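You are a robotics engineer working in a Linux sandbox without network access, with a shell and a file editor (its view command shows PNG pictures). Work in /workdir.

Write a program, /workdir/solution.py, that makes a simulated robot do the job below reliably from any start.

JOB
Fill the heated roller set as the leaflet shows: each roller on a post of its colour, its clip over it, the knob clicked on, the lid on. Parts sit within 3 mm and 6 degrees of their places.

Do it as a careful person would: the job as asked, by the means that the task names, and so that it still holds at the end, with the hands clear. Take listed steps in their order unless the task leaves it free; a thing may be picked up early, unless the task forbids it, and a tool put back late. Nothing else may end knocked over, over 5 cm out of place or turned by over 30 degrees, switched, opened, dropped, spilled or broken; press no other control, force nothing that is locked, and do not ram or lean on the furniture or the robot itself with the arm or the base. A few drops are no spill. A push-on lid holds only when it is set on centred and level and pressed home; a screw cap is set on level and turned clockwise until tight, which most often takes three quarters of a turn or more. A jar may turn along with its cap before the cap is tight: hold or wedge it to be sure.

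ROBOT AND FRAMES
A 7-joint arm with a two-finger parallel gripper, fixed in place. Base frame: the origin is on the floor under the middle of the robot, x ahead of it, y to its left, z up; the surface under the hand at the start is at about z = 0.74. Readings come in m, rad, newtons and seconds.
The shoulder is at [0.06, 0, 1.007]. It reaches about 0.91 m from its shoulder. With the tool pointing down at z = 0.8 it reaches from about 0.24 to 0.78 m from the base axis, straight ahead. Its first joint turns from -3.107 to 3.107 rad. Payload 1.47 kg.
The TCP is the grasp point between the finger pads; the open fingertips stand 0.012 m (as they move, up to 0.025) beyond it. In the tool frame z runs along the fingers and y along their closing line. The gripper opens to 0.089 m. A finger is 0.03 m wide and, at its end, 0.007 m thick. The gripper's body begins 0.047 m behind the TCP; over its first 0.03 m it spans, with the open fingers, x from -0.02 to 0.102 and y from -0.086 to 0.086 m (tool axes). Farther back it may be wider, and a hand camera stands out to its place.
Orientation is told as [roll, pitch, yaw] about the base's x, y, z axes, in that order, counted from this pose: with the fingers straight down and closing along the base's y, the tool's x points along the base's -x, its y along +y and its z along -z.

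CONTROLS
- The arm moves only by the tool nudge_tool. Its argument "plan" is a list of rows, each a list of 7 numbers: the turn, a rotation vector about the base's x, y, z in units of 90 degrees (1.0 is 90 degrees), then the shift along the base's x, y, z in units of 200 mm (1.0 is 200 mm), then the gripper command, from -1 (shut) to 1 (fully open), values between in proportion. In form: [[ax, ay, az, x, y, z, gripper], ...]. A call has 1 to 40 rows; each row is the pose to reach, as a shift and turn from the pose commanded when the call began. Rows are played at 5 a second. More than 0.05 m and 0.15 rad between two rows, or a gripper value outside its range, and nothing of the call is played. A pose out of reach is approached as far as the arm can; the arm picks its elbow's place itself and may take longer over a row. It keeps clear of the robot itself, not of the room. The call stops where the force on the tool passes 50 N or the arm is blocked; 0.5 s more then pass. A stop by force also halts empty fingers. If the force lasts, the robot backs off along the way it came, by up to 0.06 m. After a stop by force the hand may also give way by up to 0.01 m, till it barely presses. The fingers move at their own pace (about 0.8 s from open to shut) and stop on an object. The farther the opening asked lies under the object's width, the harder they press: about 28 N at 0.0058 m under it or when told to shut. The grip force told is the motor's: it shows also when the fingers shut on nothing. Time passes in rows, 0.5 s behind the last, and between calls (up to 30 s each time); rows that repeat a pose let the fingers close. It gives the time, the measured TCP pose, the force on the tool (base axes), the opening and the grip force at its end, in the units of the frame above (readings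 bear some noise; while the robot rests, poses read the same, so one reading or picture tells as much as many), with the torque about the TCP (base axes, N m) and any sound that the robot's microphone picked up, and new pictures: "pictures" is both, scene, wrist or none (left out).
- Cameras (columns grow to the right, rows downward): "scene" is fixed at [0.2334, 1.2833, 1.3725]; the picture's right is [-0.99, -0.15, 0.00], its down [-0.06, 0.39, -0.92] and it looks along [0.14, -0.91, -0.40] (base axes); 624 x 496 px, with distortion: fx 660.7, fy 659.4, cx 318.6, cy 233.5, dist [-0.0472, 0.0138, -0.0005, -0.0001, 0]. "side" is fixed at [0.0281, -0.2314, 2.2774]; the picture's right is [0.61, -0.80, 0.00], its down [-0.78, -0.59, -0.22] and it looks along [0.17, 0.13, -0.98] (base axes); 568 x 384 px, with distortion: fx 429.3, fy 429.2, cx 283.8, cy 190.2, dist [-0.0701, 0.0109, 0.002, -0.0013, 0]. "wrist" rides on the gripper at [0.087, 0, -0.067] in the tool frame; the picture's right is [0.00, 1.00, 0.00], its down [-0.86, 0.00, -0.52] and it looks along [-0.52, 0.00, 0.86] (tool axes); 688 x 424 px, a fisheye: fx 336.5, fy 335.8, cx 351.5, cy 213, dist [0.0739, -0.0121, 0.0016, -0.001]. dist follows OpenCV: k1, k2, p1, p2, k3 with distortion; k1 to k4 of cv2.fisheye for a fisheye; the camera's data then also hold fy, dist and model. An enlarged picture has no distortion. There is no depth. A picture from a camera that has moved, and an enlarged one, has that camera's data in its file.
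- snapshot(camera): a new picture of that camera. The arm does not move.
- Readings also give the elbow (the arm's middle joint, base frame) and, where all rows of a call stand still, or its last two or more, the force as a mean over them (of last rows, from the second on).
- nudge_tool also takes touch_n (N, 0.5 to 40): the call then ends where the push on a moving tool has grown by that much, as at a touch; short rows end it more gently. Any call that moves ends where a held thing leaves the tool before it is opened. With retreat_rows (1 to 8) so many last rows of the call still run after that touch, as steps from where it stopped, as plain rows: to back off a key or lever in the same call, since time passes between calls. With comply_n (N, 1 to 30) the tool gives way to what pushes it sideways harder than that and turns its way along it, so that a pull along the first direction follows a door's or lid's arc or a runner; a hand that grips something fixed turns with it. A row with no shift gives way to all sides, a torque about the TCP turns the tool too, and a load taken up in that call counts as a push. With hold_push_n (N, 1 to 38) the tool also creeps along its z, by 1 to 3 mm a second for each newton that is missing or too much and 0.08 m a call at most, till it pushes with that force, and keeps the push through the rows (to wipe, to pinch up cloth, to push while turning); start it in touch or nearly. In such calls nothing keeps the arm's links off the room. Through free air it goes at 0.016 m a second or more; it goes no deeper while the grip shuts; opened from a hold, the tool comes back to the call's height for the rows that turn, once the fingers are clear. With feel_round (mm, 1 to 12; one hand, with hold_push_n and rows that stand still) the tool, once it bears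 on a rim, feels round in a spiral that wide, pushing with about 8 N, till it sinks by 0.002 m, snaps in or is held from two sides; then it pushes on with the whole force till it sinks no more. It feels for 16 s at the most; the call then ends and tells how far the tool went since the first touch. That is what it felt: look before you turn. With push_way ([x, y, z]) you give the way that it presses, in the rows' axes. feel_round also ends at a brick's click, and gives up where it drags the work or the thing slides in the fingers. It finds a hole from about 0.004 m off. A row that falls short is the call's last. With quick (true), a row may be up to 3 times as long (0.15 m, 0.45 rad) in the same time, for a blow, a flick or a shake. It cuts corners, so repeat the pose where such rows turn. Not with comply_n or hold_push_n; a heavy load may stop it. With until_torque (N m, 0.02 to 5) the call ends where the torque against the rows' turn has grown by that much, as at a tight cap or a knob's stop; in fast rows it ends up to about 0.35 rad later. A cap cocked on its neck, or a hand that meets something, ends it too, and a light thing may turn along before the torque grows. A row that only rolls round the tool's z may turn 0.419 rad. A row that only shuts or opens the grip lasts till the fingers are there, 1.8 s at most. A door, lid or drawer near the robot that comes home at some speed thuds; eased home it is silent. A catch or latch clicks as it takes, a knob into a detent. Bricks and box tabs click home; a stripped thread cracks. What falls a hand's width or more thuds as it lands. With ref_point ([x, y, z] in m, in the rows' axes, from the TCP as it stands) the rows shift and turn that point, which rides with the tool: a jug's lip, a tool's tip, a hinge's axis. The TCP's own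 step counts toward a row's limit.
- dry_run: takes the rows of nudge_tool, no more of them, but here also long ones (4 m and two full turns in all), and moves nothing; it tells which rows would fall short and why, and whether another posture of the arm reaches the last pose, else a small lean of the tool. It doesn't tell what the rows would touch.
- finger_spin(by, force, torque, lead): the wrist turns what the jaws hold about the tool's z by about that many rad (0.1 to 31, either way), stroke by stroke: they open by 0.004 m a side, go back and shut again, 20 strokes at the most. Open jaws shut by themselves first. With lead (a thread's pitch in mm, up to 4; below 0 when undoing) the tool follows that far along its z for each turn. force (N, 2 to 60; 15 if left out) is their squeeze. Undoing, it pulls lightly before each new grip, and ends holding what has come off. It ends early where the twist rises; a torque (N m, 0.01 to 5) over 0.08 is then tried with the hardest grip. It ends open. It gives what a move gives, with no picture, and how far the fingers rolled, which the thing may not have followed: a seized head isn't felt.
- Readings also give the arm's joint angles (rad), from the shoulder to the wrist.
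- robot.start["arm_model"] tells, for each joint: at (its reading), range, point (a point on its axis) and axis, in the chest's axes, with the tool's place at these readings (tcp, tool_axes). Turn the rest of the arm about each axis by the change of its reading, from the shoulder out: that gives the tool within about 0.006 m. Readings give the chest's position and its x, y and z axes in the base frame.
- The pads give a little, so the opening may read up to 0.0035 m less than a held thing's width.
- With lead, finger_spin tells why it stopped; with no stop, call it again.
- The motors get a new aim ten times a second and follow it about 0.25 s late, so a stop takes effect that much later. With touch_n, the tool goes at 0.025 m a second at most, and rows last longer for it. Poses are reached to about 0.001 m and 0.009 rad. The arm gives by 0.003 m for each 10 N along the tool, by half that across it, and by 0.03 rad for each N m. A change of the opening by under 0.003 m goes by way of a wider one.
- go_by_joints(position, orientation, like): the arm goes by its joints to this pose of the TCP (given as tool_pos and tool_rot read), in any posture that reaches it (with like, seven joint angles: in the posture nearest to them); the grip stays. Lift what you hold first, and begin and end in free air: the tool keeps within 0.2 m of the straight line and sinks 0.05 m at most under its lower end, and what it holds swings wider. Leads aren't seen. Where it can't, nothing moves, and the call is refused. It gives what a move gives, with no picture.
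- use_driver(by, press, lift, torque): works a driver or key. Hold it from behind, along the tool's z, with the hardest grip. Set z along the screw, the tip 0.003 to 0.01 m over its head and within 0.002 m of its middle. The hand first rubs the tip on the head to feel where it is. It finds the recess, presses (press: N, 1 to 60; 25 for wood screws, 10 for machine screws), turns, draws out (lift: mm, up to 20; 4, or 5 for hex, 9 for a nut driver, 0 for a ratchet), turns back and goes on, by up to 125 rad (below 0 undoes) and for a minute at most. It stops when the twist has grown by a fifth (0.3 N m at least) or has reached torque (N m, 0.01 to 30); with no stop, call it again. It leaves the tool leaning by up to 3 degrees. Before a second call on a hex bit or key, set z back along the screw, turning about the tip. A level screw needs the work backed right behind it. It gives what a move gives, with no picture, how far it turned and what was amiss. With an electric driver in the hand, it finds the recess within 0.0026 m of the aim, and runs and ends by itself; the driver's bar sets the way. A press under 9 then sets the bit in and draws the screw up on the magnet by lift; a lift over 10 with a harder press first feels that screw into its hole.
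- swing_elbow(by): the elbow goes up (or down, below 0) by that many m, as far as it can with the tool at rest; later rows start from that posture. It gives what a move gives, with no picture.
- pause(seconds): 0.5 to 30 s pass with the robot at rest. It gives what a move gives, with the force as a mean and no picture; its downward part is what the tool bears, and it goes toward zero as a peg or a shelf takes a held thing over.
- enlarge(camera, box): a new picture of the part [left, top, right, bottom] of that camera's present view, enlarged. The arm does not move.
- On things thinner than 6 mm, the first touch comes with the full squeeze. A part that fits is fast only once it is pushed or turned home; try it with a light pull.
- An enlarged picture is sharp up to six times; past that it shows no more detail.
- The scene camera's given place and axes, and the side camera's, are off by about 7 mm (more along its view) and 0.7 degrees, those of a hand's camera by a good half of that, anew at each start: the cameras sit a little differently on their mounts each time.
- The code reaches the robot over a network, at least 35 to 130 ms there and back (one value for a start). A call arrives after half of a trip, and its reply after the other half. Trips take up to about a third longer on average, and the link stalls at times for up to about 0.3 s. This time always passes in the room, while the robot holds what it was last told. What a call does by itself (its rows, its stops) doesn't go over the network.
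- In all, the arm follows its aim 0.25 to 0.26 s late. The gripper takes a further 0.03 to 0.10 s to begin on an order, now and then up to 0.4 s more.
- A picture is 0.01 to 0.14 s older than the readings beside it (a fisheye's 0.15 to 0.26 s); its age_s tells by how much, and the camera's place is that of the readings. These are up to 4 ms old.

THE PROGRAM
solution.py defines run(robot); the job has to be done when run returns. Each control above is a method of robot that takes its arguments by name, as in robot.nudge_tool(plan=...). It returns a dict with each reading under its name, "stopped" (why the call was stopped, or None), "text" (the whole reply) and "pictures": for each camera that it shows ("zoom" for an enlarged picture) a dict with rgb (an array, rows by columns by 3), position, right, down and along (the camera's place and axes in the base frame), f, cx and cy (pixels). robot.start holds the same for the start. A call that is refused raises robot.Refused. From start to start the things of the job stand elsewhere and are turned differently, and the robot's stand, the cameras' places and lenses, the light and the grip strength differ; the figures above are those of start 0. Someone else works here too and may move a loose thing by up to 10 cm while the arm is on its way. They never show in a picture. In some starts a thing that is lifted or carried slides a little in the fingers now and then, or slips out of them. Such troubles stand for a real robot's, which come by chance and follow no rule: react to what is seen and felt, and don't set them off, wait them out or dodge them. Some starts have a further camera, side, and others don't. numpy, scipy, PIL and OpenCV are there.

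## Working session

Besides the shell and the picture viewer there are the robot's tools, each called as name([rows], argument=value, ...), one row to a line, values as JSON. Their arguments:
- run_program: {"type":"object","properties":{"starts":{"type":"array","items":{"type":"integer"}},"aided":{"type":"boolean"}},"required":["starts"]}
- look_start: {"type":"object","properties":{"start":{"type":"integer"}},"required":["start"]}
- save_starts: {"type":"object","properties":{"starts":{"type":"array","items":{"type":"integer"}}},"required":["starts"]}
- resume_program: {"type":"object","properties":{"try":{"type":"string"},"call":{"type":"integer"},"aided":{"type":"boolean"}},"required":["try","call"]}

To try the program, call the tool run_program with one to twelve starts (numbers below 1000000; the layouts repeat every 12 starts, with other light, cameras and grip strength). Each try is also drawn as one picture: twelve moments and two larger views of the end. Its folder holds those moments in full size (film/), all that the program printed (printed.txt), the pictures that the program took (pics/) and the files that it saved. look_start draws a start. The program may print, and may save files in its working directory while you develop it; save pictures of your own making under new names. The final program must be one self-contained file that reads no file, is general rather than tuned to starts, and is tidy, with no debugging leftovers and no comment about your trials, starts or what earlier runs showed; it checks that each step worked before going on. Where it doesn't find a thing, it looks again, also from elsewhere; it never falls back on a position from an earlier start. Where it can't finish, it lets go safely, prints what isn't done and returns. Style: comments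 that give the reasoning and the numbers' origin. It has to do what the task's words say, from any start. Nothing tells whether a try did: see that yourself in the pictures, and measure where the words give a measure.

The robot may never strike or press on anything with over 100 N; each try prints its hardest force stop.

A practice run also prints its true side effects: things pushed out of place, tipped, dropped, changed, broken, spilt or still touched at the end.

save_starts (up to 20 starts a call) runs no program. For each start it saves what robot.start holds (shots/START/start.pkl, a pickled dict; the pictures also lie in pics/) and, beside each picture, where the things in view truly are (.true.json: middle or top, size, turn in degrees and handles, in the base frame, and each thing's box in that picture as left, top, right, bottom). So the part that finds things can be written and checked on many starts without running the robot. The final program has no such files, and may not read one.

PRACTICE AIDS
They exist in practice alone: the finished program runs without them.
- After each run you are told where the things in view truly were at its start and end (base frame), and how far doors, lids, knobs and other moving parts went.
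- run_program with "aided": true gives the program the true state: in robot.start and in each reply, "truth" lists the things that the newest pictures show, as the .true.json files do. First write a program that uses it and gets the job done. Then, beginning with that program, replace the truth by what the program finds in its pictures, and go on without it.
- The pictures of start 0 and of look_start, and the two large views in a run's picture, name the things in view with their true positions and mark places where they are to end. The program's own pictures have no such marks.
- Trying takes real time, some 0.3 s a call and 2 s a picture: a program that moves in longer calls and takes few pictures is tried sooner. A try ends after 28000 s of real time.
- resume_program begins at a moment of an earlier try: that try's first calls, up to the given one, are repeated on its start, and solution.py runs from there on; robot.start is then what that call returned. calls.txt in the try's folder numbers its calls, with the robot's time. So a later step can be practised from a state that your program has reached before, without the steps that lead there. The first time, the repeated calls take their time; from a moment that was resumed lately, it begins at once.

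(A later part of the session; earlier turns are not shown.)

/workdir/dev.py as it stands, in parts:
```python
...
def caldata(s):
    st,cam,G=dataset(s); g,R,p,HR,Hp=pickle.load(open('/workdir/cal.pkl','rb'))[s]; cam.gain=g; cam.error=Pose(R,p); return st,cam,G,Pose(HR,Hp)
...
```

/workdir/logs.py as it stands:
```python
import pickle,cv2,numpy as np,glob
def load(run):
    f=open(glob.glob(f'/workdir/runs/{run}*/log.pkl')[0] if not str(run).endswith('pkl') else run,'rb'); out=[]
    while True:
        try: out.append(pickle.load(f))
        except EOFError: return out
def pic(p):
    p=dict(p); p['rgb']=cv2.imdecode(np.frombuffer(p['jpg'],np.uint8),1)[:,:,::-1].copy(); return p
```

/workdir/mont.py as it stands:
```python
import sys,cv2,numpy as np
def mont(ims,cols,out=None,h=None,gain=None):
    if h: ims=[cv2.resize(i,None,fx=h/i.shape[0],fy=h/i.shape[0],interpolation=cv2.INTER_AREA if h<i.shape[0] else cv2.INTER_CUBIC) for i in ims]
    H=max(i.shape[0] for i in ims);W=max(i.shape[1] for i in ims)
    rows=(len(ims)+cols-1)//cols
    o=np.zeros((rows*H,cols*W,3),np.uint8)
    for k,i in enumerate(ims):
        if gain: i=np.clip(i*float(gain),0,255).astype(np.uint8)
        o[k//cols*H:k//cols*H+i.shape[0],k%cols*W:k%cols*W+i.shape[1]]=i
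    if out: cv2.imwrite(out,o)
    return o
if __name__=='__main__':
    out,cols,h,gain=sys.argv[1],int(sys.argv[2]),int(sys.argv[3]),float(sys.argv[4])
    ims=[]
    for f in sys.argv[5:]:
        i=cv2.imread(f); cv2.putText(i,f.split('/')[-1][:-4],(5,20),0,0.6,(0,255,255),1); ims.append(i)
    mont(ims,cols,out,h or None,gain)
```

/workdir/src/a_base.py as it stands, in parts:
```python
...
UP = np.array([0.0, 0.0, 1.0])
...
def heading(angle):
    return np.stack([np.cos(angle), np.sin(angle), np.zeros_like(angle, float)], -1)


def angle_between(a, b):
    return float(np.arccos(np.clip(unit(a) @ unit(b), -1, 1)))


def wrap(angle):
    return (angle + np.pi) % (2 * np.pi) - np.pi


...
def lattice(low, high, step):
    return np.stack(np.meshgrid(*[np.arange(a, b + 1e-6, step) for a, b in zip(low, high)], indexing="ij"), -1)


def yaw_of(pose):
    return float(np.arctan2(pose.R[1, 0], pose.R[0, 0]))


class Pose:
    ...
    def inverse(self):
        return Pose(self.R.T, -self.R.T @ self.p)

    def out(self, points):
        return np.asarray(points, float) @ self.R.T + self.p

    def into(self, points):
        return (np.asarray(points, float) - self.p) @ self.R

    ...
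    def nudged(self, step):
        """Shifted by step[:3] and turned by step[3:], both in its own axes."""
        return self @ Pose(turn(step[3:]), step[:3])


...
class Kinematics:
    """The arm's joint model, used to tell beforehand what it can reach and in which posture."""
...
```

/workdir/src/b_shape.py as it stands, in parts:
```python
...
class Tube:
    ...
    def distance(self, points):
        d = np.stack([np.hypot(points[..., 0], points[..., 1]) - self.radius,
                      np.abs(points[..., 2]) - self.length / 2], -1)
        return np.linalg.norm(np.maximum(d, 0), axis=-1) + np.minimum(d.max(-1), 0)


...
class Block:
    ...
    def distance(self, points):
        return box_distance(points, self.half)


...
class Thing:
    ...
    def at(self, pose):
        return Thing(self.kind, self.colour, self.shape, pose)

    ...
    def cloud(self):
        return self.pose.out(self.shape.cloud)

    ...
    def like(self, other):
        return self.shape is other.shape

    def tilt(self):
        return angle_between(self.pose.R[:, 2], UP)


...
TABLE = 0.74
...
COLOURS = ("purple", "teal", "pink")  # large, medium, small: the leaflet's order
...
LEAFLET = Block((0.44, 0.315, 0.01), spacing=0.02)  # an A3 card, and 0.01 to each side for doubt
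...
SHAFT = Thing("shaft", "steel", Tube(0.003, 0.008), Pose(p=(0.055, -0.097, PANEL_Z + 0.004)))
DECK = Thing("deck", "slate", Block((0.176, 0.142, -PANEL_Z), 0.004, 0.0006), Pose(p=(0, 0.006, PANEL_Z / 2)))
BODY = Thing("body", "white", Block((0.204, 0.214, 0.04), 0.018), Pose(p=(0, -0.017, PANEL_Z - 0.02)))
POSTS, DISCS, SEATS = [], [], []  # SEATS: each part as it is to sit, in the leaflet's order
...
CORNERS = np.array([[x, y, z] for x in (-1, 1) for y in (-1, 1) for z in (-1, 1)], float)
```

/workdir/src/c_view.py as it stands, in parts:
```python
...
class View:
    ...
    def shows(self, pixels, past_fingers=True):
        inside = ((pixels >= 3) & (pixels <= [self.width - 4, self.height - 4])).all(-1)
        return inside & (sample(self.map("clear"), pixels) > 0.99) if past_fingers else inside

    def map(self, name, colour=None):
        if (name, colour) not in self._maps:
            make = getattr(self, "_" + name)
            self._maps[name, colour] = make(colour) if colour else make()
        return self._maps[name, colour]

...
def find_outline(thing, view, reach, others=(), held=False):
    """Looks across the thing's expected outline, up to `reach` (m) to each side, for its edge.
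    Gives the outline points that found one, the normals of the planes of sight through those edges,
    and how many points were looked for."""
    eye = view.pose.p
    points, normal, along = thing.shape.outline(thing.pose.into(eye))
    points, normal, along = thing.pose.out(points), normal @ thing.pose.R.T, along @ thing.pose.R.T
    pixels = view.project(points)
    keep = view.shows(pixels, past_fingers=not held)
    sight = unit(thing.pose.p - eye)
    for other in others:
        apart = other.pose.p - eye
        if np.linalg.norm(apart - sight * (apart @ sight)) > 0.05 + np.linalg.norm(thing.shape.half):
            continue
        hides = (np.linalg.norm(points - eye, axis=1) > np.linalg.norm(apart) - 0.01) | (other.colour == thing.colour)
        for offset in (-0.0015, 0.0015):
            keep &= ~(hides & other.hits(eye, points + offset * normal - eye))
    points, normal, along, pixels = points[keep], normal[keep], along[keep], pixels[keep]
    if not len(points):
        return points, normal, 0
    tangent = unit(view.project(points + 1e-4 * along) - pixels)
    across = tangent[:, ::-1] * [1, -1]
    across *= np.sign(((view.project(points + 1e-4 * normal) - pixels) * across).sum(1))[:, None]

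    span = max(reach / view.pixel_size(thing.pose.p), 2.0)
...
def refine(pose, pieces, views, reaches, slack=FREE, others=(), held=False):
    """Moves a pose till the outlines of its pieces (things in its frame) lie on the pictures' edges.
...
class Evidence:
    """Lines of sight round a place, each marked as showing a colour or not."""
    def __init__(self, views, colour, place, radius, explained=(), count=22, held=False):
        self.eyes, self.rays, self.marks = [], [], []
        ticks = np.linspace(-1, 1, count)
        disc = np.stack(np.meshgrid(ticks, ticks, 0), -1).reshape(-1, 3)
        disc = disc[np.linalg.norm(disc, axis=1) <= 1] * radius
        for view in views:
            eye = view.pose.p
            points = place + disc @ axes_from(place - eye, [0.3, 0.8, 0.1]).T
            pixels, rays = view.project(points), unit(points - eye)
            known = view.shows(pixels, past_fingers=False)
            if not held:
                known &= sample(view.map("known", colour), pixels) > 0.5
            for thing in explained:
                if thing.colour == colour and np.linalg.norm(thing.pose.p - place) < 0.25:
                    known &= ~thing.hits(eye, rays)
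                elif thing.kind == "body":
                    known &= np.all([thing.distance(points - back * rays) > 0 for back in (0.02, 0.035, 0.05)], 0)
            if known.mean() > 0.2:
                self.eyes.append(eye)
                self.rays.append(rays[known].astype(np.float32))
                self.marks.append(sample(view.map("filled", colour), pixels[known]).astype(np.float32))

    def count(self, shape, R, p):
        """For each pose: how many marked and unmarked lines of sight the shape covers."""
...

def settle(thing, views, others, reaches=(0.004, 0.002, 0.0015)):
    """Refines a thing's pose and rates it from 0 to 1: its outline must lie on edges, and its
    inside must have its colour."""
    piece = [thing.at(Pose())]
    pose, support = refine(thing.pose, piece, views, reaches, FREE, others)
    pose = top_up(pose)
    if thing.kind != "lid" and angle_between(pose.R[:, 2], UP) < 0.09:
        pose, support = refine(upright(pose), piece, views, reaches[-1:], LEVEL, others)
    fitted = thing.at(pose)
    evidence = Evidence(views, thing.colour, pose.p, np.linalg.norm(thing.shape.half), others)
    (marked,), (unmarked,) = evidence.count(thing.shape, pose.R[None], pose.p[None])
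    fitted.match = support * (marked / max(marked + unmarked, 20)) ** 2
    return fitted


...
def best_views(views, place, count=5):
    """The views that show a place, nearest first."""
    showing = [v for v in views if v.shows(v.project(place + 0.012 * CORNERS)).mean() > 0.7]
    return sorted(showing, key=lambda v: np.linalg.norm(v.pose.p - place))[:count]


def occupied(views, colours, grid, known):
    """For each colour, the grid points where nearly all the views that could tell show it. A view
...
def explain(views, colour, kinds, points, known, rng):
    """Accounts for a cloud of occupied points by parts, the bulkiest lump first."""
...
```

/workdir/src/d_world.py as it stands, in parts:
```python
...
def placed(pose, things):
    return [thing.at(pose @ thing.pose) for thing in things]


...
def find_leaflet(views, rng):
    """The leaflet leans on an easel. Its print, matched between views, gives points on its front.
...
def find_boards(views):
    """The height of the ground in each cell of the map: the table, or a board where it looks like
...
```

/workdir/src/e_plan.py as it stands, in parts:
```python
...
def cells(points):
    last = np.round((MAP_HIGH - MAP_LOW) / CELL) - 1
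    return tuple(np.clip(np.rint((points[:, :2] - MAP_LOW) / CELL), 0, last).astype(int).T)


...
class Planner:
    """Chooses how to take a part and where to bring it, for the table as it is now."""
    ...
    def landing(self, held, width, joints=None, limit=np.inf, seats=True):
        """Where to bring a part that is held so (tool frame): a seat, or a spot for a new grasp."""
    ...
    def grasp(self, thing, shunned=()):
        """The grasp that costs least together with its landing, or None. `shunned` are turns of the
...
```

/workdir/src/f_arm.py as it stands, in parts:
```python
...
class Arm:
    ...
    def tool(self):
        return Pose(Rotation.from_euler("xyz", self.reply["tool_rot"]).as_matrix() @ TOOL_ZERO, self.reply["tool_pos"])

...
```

```bash
cd /workdir && python - <<'E'
s=open('src/c_view.py').read()
s=s.replace('''            continue
        hides =''','''            continue
        if other.colour == thing.colour and np.linalg.norm(other.pose.p - thing.pose.p) < 0.01:
            continue  # the thing itself
        hides =''')
s=s.replace('''    keep = view.shows(pixels, past_fingers=not held)
    sight''','''    keep = view.shows(pixels, past_fingers=not held or thing.colour == "dark")
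    sight''')
s=s.replace('''    evidence = Evidence(views, thing.colour, pose.p, np.linalg.norm(thing.shape.half), others)
    (marked,), (unmarked,) = evidence.count(thing.shape, pose.R[None], pose.p[None])
    fitted.match''','''    marked, unmarked = coverage(fitted, views, others)
    fitted.match''')
s=s.replace('''def settle(''','''def coverage(thing, views, others):
    """How many lines of sight through the thing show its colour, and how many don't."""
    evidence = Evidence(views, thing.colour, thing.pose.p, np.linalg.norm(thing.shape.half), others)
    return np.ravel(evidence.count(thing.shape, thing.pose.R[None], thing.pose.p[None]))


def settle(''')
s=s.replace('''            if not held:
                known &=''','''            if not held or colour == "dark":
                known &=''')
s+='''

GRIP_SLACK = np.array([0.002, 0.0004, 0.002, 0.004, 0.03, 0.05])  # the pads fix y, and the turn about x


def locate_in_hand(held, view, others, rng):
    """Where a held thing (tool frame) really is. It may have slid along the pads, swivelled between
    them or rolled."""
    def fit(guess):
        pose, support = refine(view.tool, [guess], [view], (0.004, 0.002, 0.001, 0.001), GRIP_SLACK, others, held=True)
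        fitted = held.at(view.tool.inverse() @ pose @ guess.pose)
        fitted.match = support
        return fitted

    best = fit(held)
    if best.match > 0.75:
        return best
    evidence = Evidence([view], held.colour, view.tool.out(held.pose.p), 0.06, others, count=36, held=True)
    spread, slips = np.array([0.008, 0.008, 0.3, 0.3 * (held.kind == "clip")]), np.zeros((1, 4))
    for scale in (1.0, 0.5, 0.25, 0.12):
        slips = slips[rng.integers(len(slips), size=300)] + rng.normal(size=(300, 4)) * spread * scale
        poses = [view.tool.nudged([x, 0, z, 0, swivel, 0]) @ held.pose.nudged([0, 0, 0, 0, 0, roll])
                 for x, z, swivel, roll in slips]
        marked, unmarked = evidence.count(held.shape, np.array([p.R for p in poses]), np.array([p.p for p in poses]))
        order = np.argsort(unmarked - marked)
        slips = slips[order[:8]]
    return max(best, fit(held.at(view.tool.inverse() @ poses[order[0]])), key=lambda thing: thing.match)
'''
open('src/c_view.py','w').write(s)
E
cat >> src/d_world.py <<'E'


class Table:
    """What is known of the table: the heater with its filled seats, the loose parts, the rest."""

    def __init__(self, heater, views, rng):
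        self.rng = rng
        self.leaflet, self.ground = find_leaflet(views, rng), find_boards(views)
        self.loose, self.filled = [], []
        self.move_heater(heater)
        self.take_stock(views)
        self.level_places = self._level_places()

    def _level_places(self):
        """Points 0.035 clear of a board's edge. They lie among the things that stand on the table,
        and so on the table."""
        outline = np.concatenate([t.cloud() for t in self.loose + self.assembly[:1]])[:, :2].astype(np.float32)
        hull = cv2.convexHull(outline)
        places = lattice([*outline.min(0), 0], [*outline.max(0), 0], 0.015).reshape(-1, 3)
        places = places[[cv2.pointPolygonTest(hull, p[:2].tolist(), True) > 0.04 for p in places]]
        around = np.array([self.ground[cells(places + 0.035 * heading(a))] for a in np.arange(12) * np.pi / 6])
        places[:, 2] = around[0]
        return places[np.ptp(around, axis=0) < 0.001]

    def move_heater(self, pose):
        self.heater, self.assembly = pose, placed(pose, [BODY, DECK, SHAFT] + POSTS + self.filled)

    def fill(self, seat):
        self.filled.append(seat)
        self.assembly += placed(self.heater, [seat])

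    def things(self):
        return self.leaflet + self.assembly + self.loose

    def others(self, thing=None):
        """All that may hide a thing, or be taken for it."""
        return [t for t in self.assembly + self.loose + placed(self.heater, DISCS) if t is not thing and t.kind != "deck"]

    def free_seats(self, part):
        """The seats for such a part that are empty and, for a clip, have their roller."""
        rollers = [tuple(seat.pose.p[:2]) for seat in self.filled]
        return [seat for seat in SEATS if seat.like(part) and seat not in self.filled
                and (seat.kind != "clip" or tuple(seat.pose.p[:2]) in rollers)]

    def missing(self, part):
        """How many such parts are unaccounted for."""
        return sum(map(part.like, SEATS)) - sum(map(part.like, self.filled + self.loose))

    def strike_off(self, views):
        """Forgets the loose parts that these views show to have left their places, and gives them."""
        gone = []
        for thing in self.loose:
            marked, unmarked = coverage(thing, best_views(views, thing.pose.p, 3), self.others(thing))
            if marked + unmarked > 60 and marked < unmarked:
                gone.append(thing)
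        self.loose = [thing for thing in self.loose if thing not in gone]
        return gone

    def take_stock(self, views, centre=np.zeros(3), radius=1.05):
        """Looks in these views, round a point, for all the parts that are unaccounted for."""
        low, high = np.maximum(centre[:2] - radius, MAP_LOW), np.minimum(centre[:2] + radius, MAP_HIGH)
        grid = lattice([*low, TABLE + 0.008], [*high, TABLE + 0.14], 0.006).reshape(-1, 3)
        grid = grid[(np.linalg.norm((grid - centre)[:, :2], axis=1) < radius) & (np.hypot(*grid.T[:2]) > 0.2)]
        body = self.assembly[0]
        grid = grid[body.distance(grid) > 0.003]
        for leaflet in self.leaflet:
            local = leaflet.pose.into(grid)
            grid = grid[(local[:, 2] > 0.014) | (np.abs(local[:, 0]) > LEAFLET.half[0])]
        wanted = {(seat.kind, seat.colour) for seat in SEATS if self.missing(seat)}
        clouds = occupied(views, sorted({colour for _, colour in wanted}), grid, self.others())
        searches = [(colour, ("roller", "clip"), clouds[colour]) for colour in COLOURS if colour in clouds]
        if ("lid", "dark") in wanted:
            searches.append(("dark", ("lid",), clouds["dark"][np.abs(clouds["dark"][:, 2] - TABLE - 0.095) < 0.018]))
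        if ("knob", "dark") in wanted:
            low_down = (clouds["dark"][:, 2] < TABLE + 0.035) | (body.distance(clouds["dark"]) < 0.03)
            searches.append(("dark", ("knob",), clouds["dark"][low_down]))
        for colour, kinds, points in searches:
            for thing in sorted(explain(views, colour, kinds, points, self.others(), self.rng), key=lambda t: -t.match):
                print("   saw", thing, np.round(thing.pose.p, 4), round(np.degrees(thing.tilt())), round(thing.match, 2), self.missing(thing))  #D
                if self.missing(thing):
                    self.loose.append(thing)

    def track_heater(self, views, held=None):
        """Fits the heater's pose anew, by its bare discs, its parts and its deck. False if it isn't
        near where it was."""
        covered = {tuple(seat.pose.p[:2]): seat for seat in self.filled if seat.colour != "dark"}
        pieces = [covered.get(tuple(mark.pose.p[:2]), mark) for mark in DISCS] + [DECK]
        others = [t for t in self.others() if t.kind not in ("body", "disc")] + ([held] if held else [])
        pose, support = refine(self.heater, pieces, views, (0.004, 0.002, 0.001), ON_TABLE, others)
        moved = np.linalg.norm(pose.out(DECK.shape.half * CORNERS) - self.heater.out(DECK.shape.half * CORNERS), axis=1)
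        print("   heater", np.round(self.heater.into(pose.p) * 1e3, 2), round(wrap(yaw_of(pose) - yaw_of(self.heater)) * 1e3, 1), round(support, 2))  #D
        if support > 0.3 and moved.max() > 0.001:  # less is within one picture's error
            self.move_heater(pose)
        return support > 0.3
E
sed -i 's/^LEVEL = .*/&\nON_TABLE = np.array([0.003, 0.003, 1e-6, 1e-6, 1e-6, 0.03])/' src/c_view.py
cat > t6.py <<'E'
from dev import *
import io,contextlib
class FakeArm:
    def __init__(s,st): s.model=Kinematics(st); s.joints=np.array([0.3,0,0,1.7,0,1.4,0])
def table_of(s):
    st,cam,G,H=caldata(s); sv=G[0][1]; rng=np.random.default_rng(0)
    f=io.StringIO()
    with contextlib.redirect_stdout(f): T=Table(H,sv,rng)
    return st,T,f.getvalue()
if __name__=='__main__':
  for s in map(int,sys.argv[1:]):
    t0=time.time(); st,T,txt=table_of(s); t1=time.time()
    print('start',s,len(T.loose),round(t1-t0,1),[(l.split()[1],l.split()[-2]) for l in txt.splitlines() if 'knob' in l or 'lid' in l or l.endswith(' 0')])
    P=Planner(FakeArm(st),T); print('  relief',round(time.time()-t1,1))
    im=np.clip((P.relief.heights[::2,::2,0]-0.72)*1500,0,255).astype(np.uint8); im=cv2.applyColorMap(im,cv2.COLORMAP_TURBO)
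    for i,j in zip(*cells(T.level_places)): im[i//2,j//2]=255
    for i,j in zip(*cells(np.array(P.spots))): cv2.circle(im,(j//2,i//2),6,(255,255,255))
    cv2.imwrite(f'v/m{s}.png',im[::-1,::-1][:620,60:940])
    for t in T.loose:
        t1=time.time(); g=P.grasp(t); dt=time.time()-t1
        if g is None: print('   NONE',t,t.pose.p,np.degrees(t.tilt())); continue
        if g.cost>1.6 or dt>2:
            l=P.landing(t.at(g.tool.inverse()),g.width)
            print('  ',t,t.pose.p,round(np.degrees(t.tilt())),'cost',round(g.cost,2),'tilt',round(np.degrees(angle_between((t.pose@g.tool).R[:,2],-UP))),round(np.degrees(angle_between((l.pose@g.tool).R[:,2],-UP))),'seat' if l.seat else 'table',round(g.width*1e3),round(g.opening*1e3),round(dt,1))
E
export OMP_NUM_THREADS=1 OPENBLAS_NUM_THREADS=1; (python t6.py 0 1 2 3 4 5 > v/o1 2>&1 &  python t6.py 6 7 8 9 10 11 > v/o2 2>&1; wait); cat v/o1 v/o2
```

```text
start 0 20 10.4 [('lid', '0.63'), ('lid', '0.32'), ('lid', '0.3'), ('knob', '0.81'), ('knob', '0.38'), ('knob', '0.31'), ('knob', '0.31')]
  relief 0.3
   purple roller [0.54 0.45 0.76] 89 cost 2.5 tilt 30 60 seat 36 52 0.9
   purple clip [0.37 0.5  0.77] 0 cost 3.24 tilt 0 0 table 41 57 0.3
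   purple clip [0.45 0.47 0.77] 0 cost 3.2 tilt 0 0 table 41 57 0.3
   purple clip [0.3  0.26 0.78] 0 cost 3.23 tilt 0 0 table 41 57 0.2
   teal roller [0.27 0.08 0.75] 90 cost 2.78 tilt 16 75 seat 30 46 0.8
   teal clip [ 0.45 -0.59  0.77] 0 cost 3.34 tilt 15 15 table 35 51 0.4
   teal clip [ 0.44 -0.4   0.78] 0 cost 3.19 tilt 0 0 table 35 51 0.4
   teal clip [ 0.35 -0.53  0.77] 0 cost 3.2 tilt 0 0 table 35 51 0.4
   pink roller [0.31 0.38 0.78] 0 cost 0.27 tilt 0 0 seat 24 40 2.0
   pink clip [ 0.65 -0.19  0.76] 88 cost 8.4 tilt 4 0 table 29 37 0.7
   pink roller [0.41 0.22 0.78] 0 cost 0.25 tilt 0 0 seat 24 40 2.1
   pink clip [ 0.37 -0.4   0.78] 0 cost 3.17 tilt 0 0 table 29 45 0.3
   pink clip [ 0.25 -0.3   0.77] 0 cost 3.19 tilt 0 0 table 29 45 0.2
   knob [ 0.29 -0.58  0.75] 0 cost 1.64 tilt 0 0 seat 30 46 0.7
start 1 20 11.6 [('lid', '0.6'), ('knob', '0.84'), ('knob', '0.38')]
  relief 0.4
   purple clip [0.23 0.26 0.76] 90 cost 5.86 tilt 30 60 table 41 57 1.1
   purple clip [0.38 0.65 0.77] 0 cost 3.32 tilt 15 15 table 41 57 0.6
   purple clip [0.2  0.6  0.78] 0 cost 3.2 tilt 0 0 table 41 57 0.3
   teal clip [ 0.69 -0.14  0.76] 89 cost 5.18 tilt 59 30 table 35 51 0.9
   teal clip [ 0.81 -0.03  0.76] 88 cost 8.94 tilt 14 15 table 35 51 0.5
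   teal clip [0.4  0.08 0.77] 0 cost 3.56 tilt 0 0 table 35 51 0.4
   pink clip [0.55 0.22 0.76] 87 cost 7.71 tilt 3 0 table 29 45 0.6
   pink clip [ 0.46 -0.01  0.77] 0 cost 3.16 tilt 0 0 table 29 45 0.2
   pink clip [0.62 0.   0.78] 0 cost 3.15 tilt 0 0 table 29 45 0.3
start 2 20 10.7 [('lid', '0.69'), ('knob', '0.78'), ('knob', '0.36')]
  relief 0.3
   purple clip [0.42 0.09 0.77] 44 cost 4.24 tilt 5 45 table 41 57 0.8
   purple clip [0.36 0.13 0.78] 0 cost 3.19 tilt 0 0 table 41 57 0.2
   purple clip [0.4  0.23 0.78] 0 cost 3.16 tilt 0 0 table 41 57 0.2
   teal roller [0.66 0.3  0.75] 89 cost 2.5 tilt 29 60 seat 30 46 0.7
   teal clip [ 0.57 -0.23  0.78] 0 cost 4.1 tilt 15 15 table 35 51 0.9
   teal clip [ 0.28 -0.43  0.77] 0 cost 3.23 tilt 0 0 table 35 51 0.3
   teal clip [ 0.31 -0.1   0.77] 0 cost 3.19 tilt 0 0 table 35 51 0.5
   NONE pink clip [ 0.49 -0.56  0.76] 89.90849149709865
   pink clip [ 0.33 -0.44  0.78] 0 cost 3.62 tilt 0 0 table 29 45 0.5
   pink clip [ 0.27 -0.34  0.77] 0 cost 3.22 tilt 0 0 table 29 45 0.2
start 3 20 10.6 [('lid', '0.66'), ('knob', '0.85'), ('knob', '0.33')]
  relief 0.3
   purple clip [0.41 0.63 0.77] 0 cost 3.31 tilt 15 15 table 41 57 0.4
   purple clip [0.19 0.64 0.78] 0 cost 3.2 tilt 0 0 table 41 57 0.4
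   purple clip [0.24 0.46 0.78] 0 cost 3.58 tilt 0 0 table 41 57 0.5
   teal clip [0.49 0.16 0.77] 0 cost 3.17 tilt 0 0 table 35 51 0.2
   teal roller [0.37 0.7  0.75] 89 cost 3.26 tilt 29 60 seat 30 46 0.7
   teal clip [0.62 0.03 0.78] 0 cost 3.16 tilt 0 0 table 35 51 0.2
   teal clip [0.31 0.31 0.77] 0 cost 3.18 tilt 0 0 table 35 51 0.4
   pink clip [ 0.79 -0.08  0.75] 90 cost 11.77 tilt 15 45 table 56 64 0.4
   pink clip [ 0.73 -0.07  0.78] 0 cost 3.18 tilt 0 0 table 29 45 0.3
   pink clip [0.36 0.21 0.77] 0 cost 3.18 tilt 0 0 table 29 45 0.3
   lid [0.85 0.09 0.84] 4 cost 2.54 tilt 43 45 seat 15 31 0.1
start 4 20 10.1 [('lid', '0.69'), ('knob', '0.82')]
  relief 0.3
   purple clip [0.47 0.68 0.77] 0 cost 4.92 tilt 30 30 table 41 57 0.5
   purple clip [0.4  0.44 0.78] 0 cost 3.15 tilt 0 0 table 41 57 0.3
   purple clip [0.6  0.47 0.77] 0 cost 3.59 tilt 15 15 table 41 57 0.7
   teal clip [0.67 0.11 0.78] 0 cost 3.21 tilt 0 0 table 35 51 0.2
   teal clip [0.71 0.18 0.78] 0 cost 3.19 tilt 0 0 table 35 51 0.5
   teal clip [0.48 0.14 0.77] 0 cost 3.45 tilt 0 0 table 35 51 0.4
   pink clip [ 0.91 -0.06  0.77] 0 cost 5.7 tilt 45 45 table 29 45 0.6
   pink clip [ 0.83 -0.15  0.77] 0 cost 3.73 tilt 30 30 table 29 45 0.4
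   pink clip [0.62 0.15 0.78] 0 cost 3.17 tilt 0 0 table 29 45 0.3
   lid [0.87 0.11 0.84] 3 cost 4.3 tilt 47 45 seat 70 86 0.1
start 5 20 10.0 [('lid', '0.62'), ('knob', '0.75')]
  relief 0.3
   purple roller [0.07 0.39 0.76] 80 cost 1.88 tilt 50 30 seat 36 52 1.0
   purple clip [0.21 0.77 0.77] 0 cost 3.74 tilt 30 30 table 41 57 0.3
   purple clip [0.14 0.32 0.77] 0 cost 3.2 tilt 0 0 table 41 57 0.3
   purple clip [0.24 0.22 0.77] 0 cost 3.2 tilt 0 0 table 41 57 0.3
   teal clip [0.66 0.24 0.78] 0 cost 3.21 tilt 0 0 table 35 51 0.5
   teal clip [0.61 0.09 0.78] 0 cost 4.1 tilt 15 15 table 35 51 0.6
   teal clip [ 0.7  -0.18  0.77] 0 cost 3.18 tilt 0 0 table 35 51 0.3
   pink clip [0.53 0.21 0.76] 88 cost 7.17 tilt 14 75 table 29 45 0.6
   pink clip [ 0.66 -0.11  0.78] 0 cost 3.19 tilt 0 0 table 29 45 0.2
   pink clip [0.58 0.02 0.78] 0 cost 3.15 tilt 0 0 table 29 45 0.2
start 6 20 12.7 [('lid', '0.65'), ('knob', '0.83')]
  relief 0.4
   purple clip [0.3  0.65 0.78] 0 cost 3.3 tilt 15 15 table 41 57 0.5
   purple clip [0.09 0.63 0.77] 0 cost 3.18 tilt 0 0 table 41 57 0.3
   purple clip [0.15 0.51 0.78] 0 cost 3.17 tilt 0 0 table 41 57 0.2
   teal clip [ 0.71 -0.13  0.76] 90 cost 5.56 tilt 60 30 table 35 51 1.0
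   teal clip [0.6  0.2  0.76] 89 cost 5.82 tilt 16 75 table 35 51 1.0
   teal clip [ 0.66 -0.01  0.78] 0 cost 3.18 tilt 0 0 table 35 51 0.3
   pink clip [0.65 0.28 0.77] 0 cost 3.19 tilt 0 0 table 29 45 0.7
   pink clip [0.47 0.17 0.77] 0 cost 3.16 tilt 0 0 table 29 45 0.3
   pink clip [0.83 0.02 0.78] 0 cost 4.61 tilt 30 30 table 29 45 0.6
   lid [0.79 0.16 0.84] 0 cost 2.11 tilt 30 30 seat 15 31 0.1
start 7 20 11.1 [('lid', '0.76'), ('lid', '0.4'), ('lid', '0.32'), ('knob', '0.82')]
  relief 0.3
   purple clip [0.25 0.78 0.77] 0 cost 4.51 tilt 30 30 table 41 57 0.5
   purple clip [0.47 0.43 0.77] 0 cost 3.16 tilt 0 0 table 41 57 0.5
   purple clip [0.19 0.38 0.78] 0 cost 3.21 tilt 0 0 table 41 57 0.3
   teal clip [0.59 0.33 0.76] 89 cost 7.68 tilt 2 0 table 35 51 0.7
   teal roller [-0.08  0.58  0.77] 0 cost 0.3 tilt 0 0 seat 30 46 2.4
   teal clip [ 0.56 -0.08  0.78] 0 cost 3.19 tilt 0 0 table 35 51 0.2
   teal clip [ 0.47 -0.03  0.77] 0 cost 3.2 tilt 0 0 table 35 51 0.3
   pink roller [0.   0.66 0.77] 0 cost 0.31 tilt 0 0 seat 24 40 2.3
   pink clip [0.62 0.03 0.78] 0 cost 3.19 tilt 0 0 table 29 45 0.3
   pink clip [0.49 0.37 0.77] 0 cost 3.16 tilt 0 0 table 29 45 0.5
   pink clip [ 0.64 -0.15  0.77] 0 cost 3.24 tilt 0 0 table 29 45 0.2
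   lid [0.76 0.19 0.84] 2 cost 3.26 tilt 15 15 seat 70 86 0.1
start 8 20 11.1 [('lid', '0.64'), ('knob', '0.8'), ('knob', '0.32')]
  relief 0.3
   purple clip [0.43 0.53 0.76] 90 cost 6.44 tilt 45 45 table 41 57 0.9
   purple clip [0.3  0.51 0.78] 0 cost 3.19 tilt 0 0 table 41 57 0.3
   purple clip [0.08 0.59 0.78] 0 cost 3.18 tilt 0 0 table 41 57 0.3
   teal clip [0.57 0.01 0.78] 0 cost 3.2 tilt 0 0 table 35 51 0.2
   teal clip [0.46 0.06 0.77] 0 cost 3.18 tilt 0 0 table 35 51 0.3
   teal clip [0.31 0.27 0.77] 0 cost 3.16 tilt 0 0 table 35 51 0.3
   pink clip [ 0.74 -0.05  0.77] 0 cost 3.2 tilt 0 0 table 29 45 0.3
   pink clip [0.52 0.12 0.78] 0 cost 3.17 tilt 0 0 table 29 45 0.3
   pink clip [0.38 0.21 0.77] 0 cost 3.19 tilt 0 0 table 29 45 0.3
start 9 20 9.6 [('lid', '0.69'), ('knob', '0.82')]
  relief 0.2
   purple clip [0.28 0.21 0.76] 89 cost 5.55 tilt 29 60 table 41 57 0.8
   purple clip [0.38 0.33 0.77] 0 cost 3.16 tilt 0 0 table 41 57 0.3
   purple clip [0.43 0.19 0.78] 0 cost 3.15 tilt 0 0 table 41 57 0.3
   teal clip [ 0.48 -0.34  0.78] 0 cost 3.18 tilt 0 0 table 35 51 0.3
   teal clip [ 0.46 -0.51  0.78] 0 cost 3.35 tilt 0 0 table 35 51 0.7
   teal clip [ 0.44 -0.43  0.78] 0 cost 3.2 tilt 0 0 table 35 51 0.5
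   pink clip [ 0.47 -0.68  0.77] 0 cost 3.75 tilt 30 30 table 29 45 0.4
   pink clip [ 0.3  -0.65  0.77] 0 cost 3.35 tilt 15 15 table 29 45 0.4
   pink clip [ 0.38 -0.44  0.78] 0 cost 3.2 tilt 0 0 table 29 45 0.3
   lid [ 0.6  -0.49  0.84] 0 cost 2.13 tilt 30 30 seat 15 31 0.0
   knob [ 0.27 -0.53  0.75] 0 cost 1.63 tilt 0 0 seat 30 46 0.6
start 10 20 9.5 [('lid', '0.72'), ('knob', '0.74')]
  relief 0.3
   purple clip [0.48 0.04 0.76] 89 cost 7.43 tilt 44 45 table 41 49 0.7
   purple clip [0.71 0.39 0.77] 0 cost 4.12 tilt 30 30 table 41 57 0.4
   purple clip [0.58 0.29 0.78] 0 cost 3.14 tilt 0 0 table 41 57 0.3
   teal clip [ 0.42 -0.37  0.78] 0 cost 3.2 tilt 0 0 table 35 51 0.3
   teal clip [ 0.49 -0.24  0.77] 0 cost 3.19 tilt 0 0 table 35 51 0.4
   teal clip [ 0.34 -0.07  0.77] 0 cost 3.86 tilt 0 0 table 35 51 0.4
   pink roller [0.32 0.31 0.78] 0 cost 0.27 tilt 0 0 seat 24 40 2.1
   pink clip [ 0.4  -0.6   0.77] 0 cost 3.22 tilt 0 0 table 29 45 0.4
   pink clip [ 0.44 -0.23  0.76] 88 cost 7.03 tilt 17 75 table 29 45 0.6
   pink clip [ 0.41 -0.51  0.78] 0 cost 3.21 tilt 0 0 table 29 45 0.3
start 11 20 9.5 [('lid', '0.75'), ('knob', '0.83')]
  relief 0.3
   purple clip [0.38 0.45 0.78] 0 cost 3.17 tilt 0 0 table 41 57 0.3
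   purple clip [0.3  0.73 0.77] 0 cost 3.73 tilt 30 30 table 41 57 0.4
   purple clip [0.3  0.22 0.77] 0 cost 3.17 tilt 0 0 table 41 57 0.3
   teal clip [ 0.81 -0.09  0.76] 90 cost 5.7 tilt 15 75 table 35 51 0.5
   teal roller [0.44 0.56 0.75] 90 cost 3.54 tilt 30 60 seat 30 46 0.7
   teal clip [0.69 0.25 0.77] 0 cost 3.19 tilt 0 0 table 35 51 0.7
   teal clip [ 0.66 -0.01  0.78] 0 cost 3.17 tilt 0 0 table 35 51 0.2
   pink clip [ 0.49 -0.05  0.76] 90 cost 5.56 tilt 30 60 table 29 45 0.9
   pink clip [0.41 0.04 0.77] 0 cost 3.17 tilt 0 0 table 29 45 0.2
   pink clip [0.43 0.1  0.77] 0 cost 3.46 tilt 0 0 table 29 45 0.4
   lid [0.82 0.12 0.84] 0 cost 2.12 tilt 30 30 seat 15 31 0.0
   knob [ 0.71 -0.1   0.76] 0 cost 1.61 tilt 0 0 seat 30 46 0.6
```

```bash
cd /workdir && python mont.py v/a.png 2 0 1 v/m0.png v/m2.png v/m5.png v/m10.png
```

```text
(no output)
```

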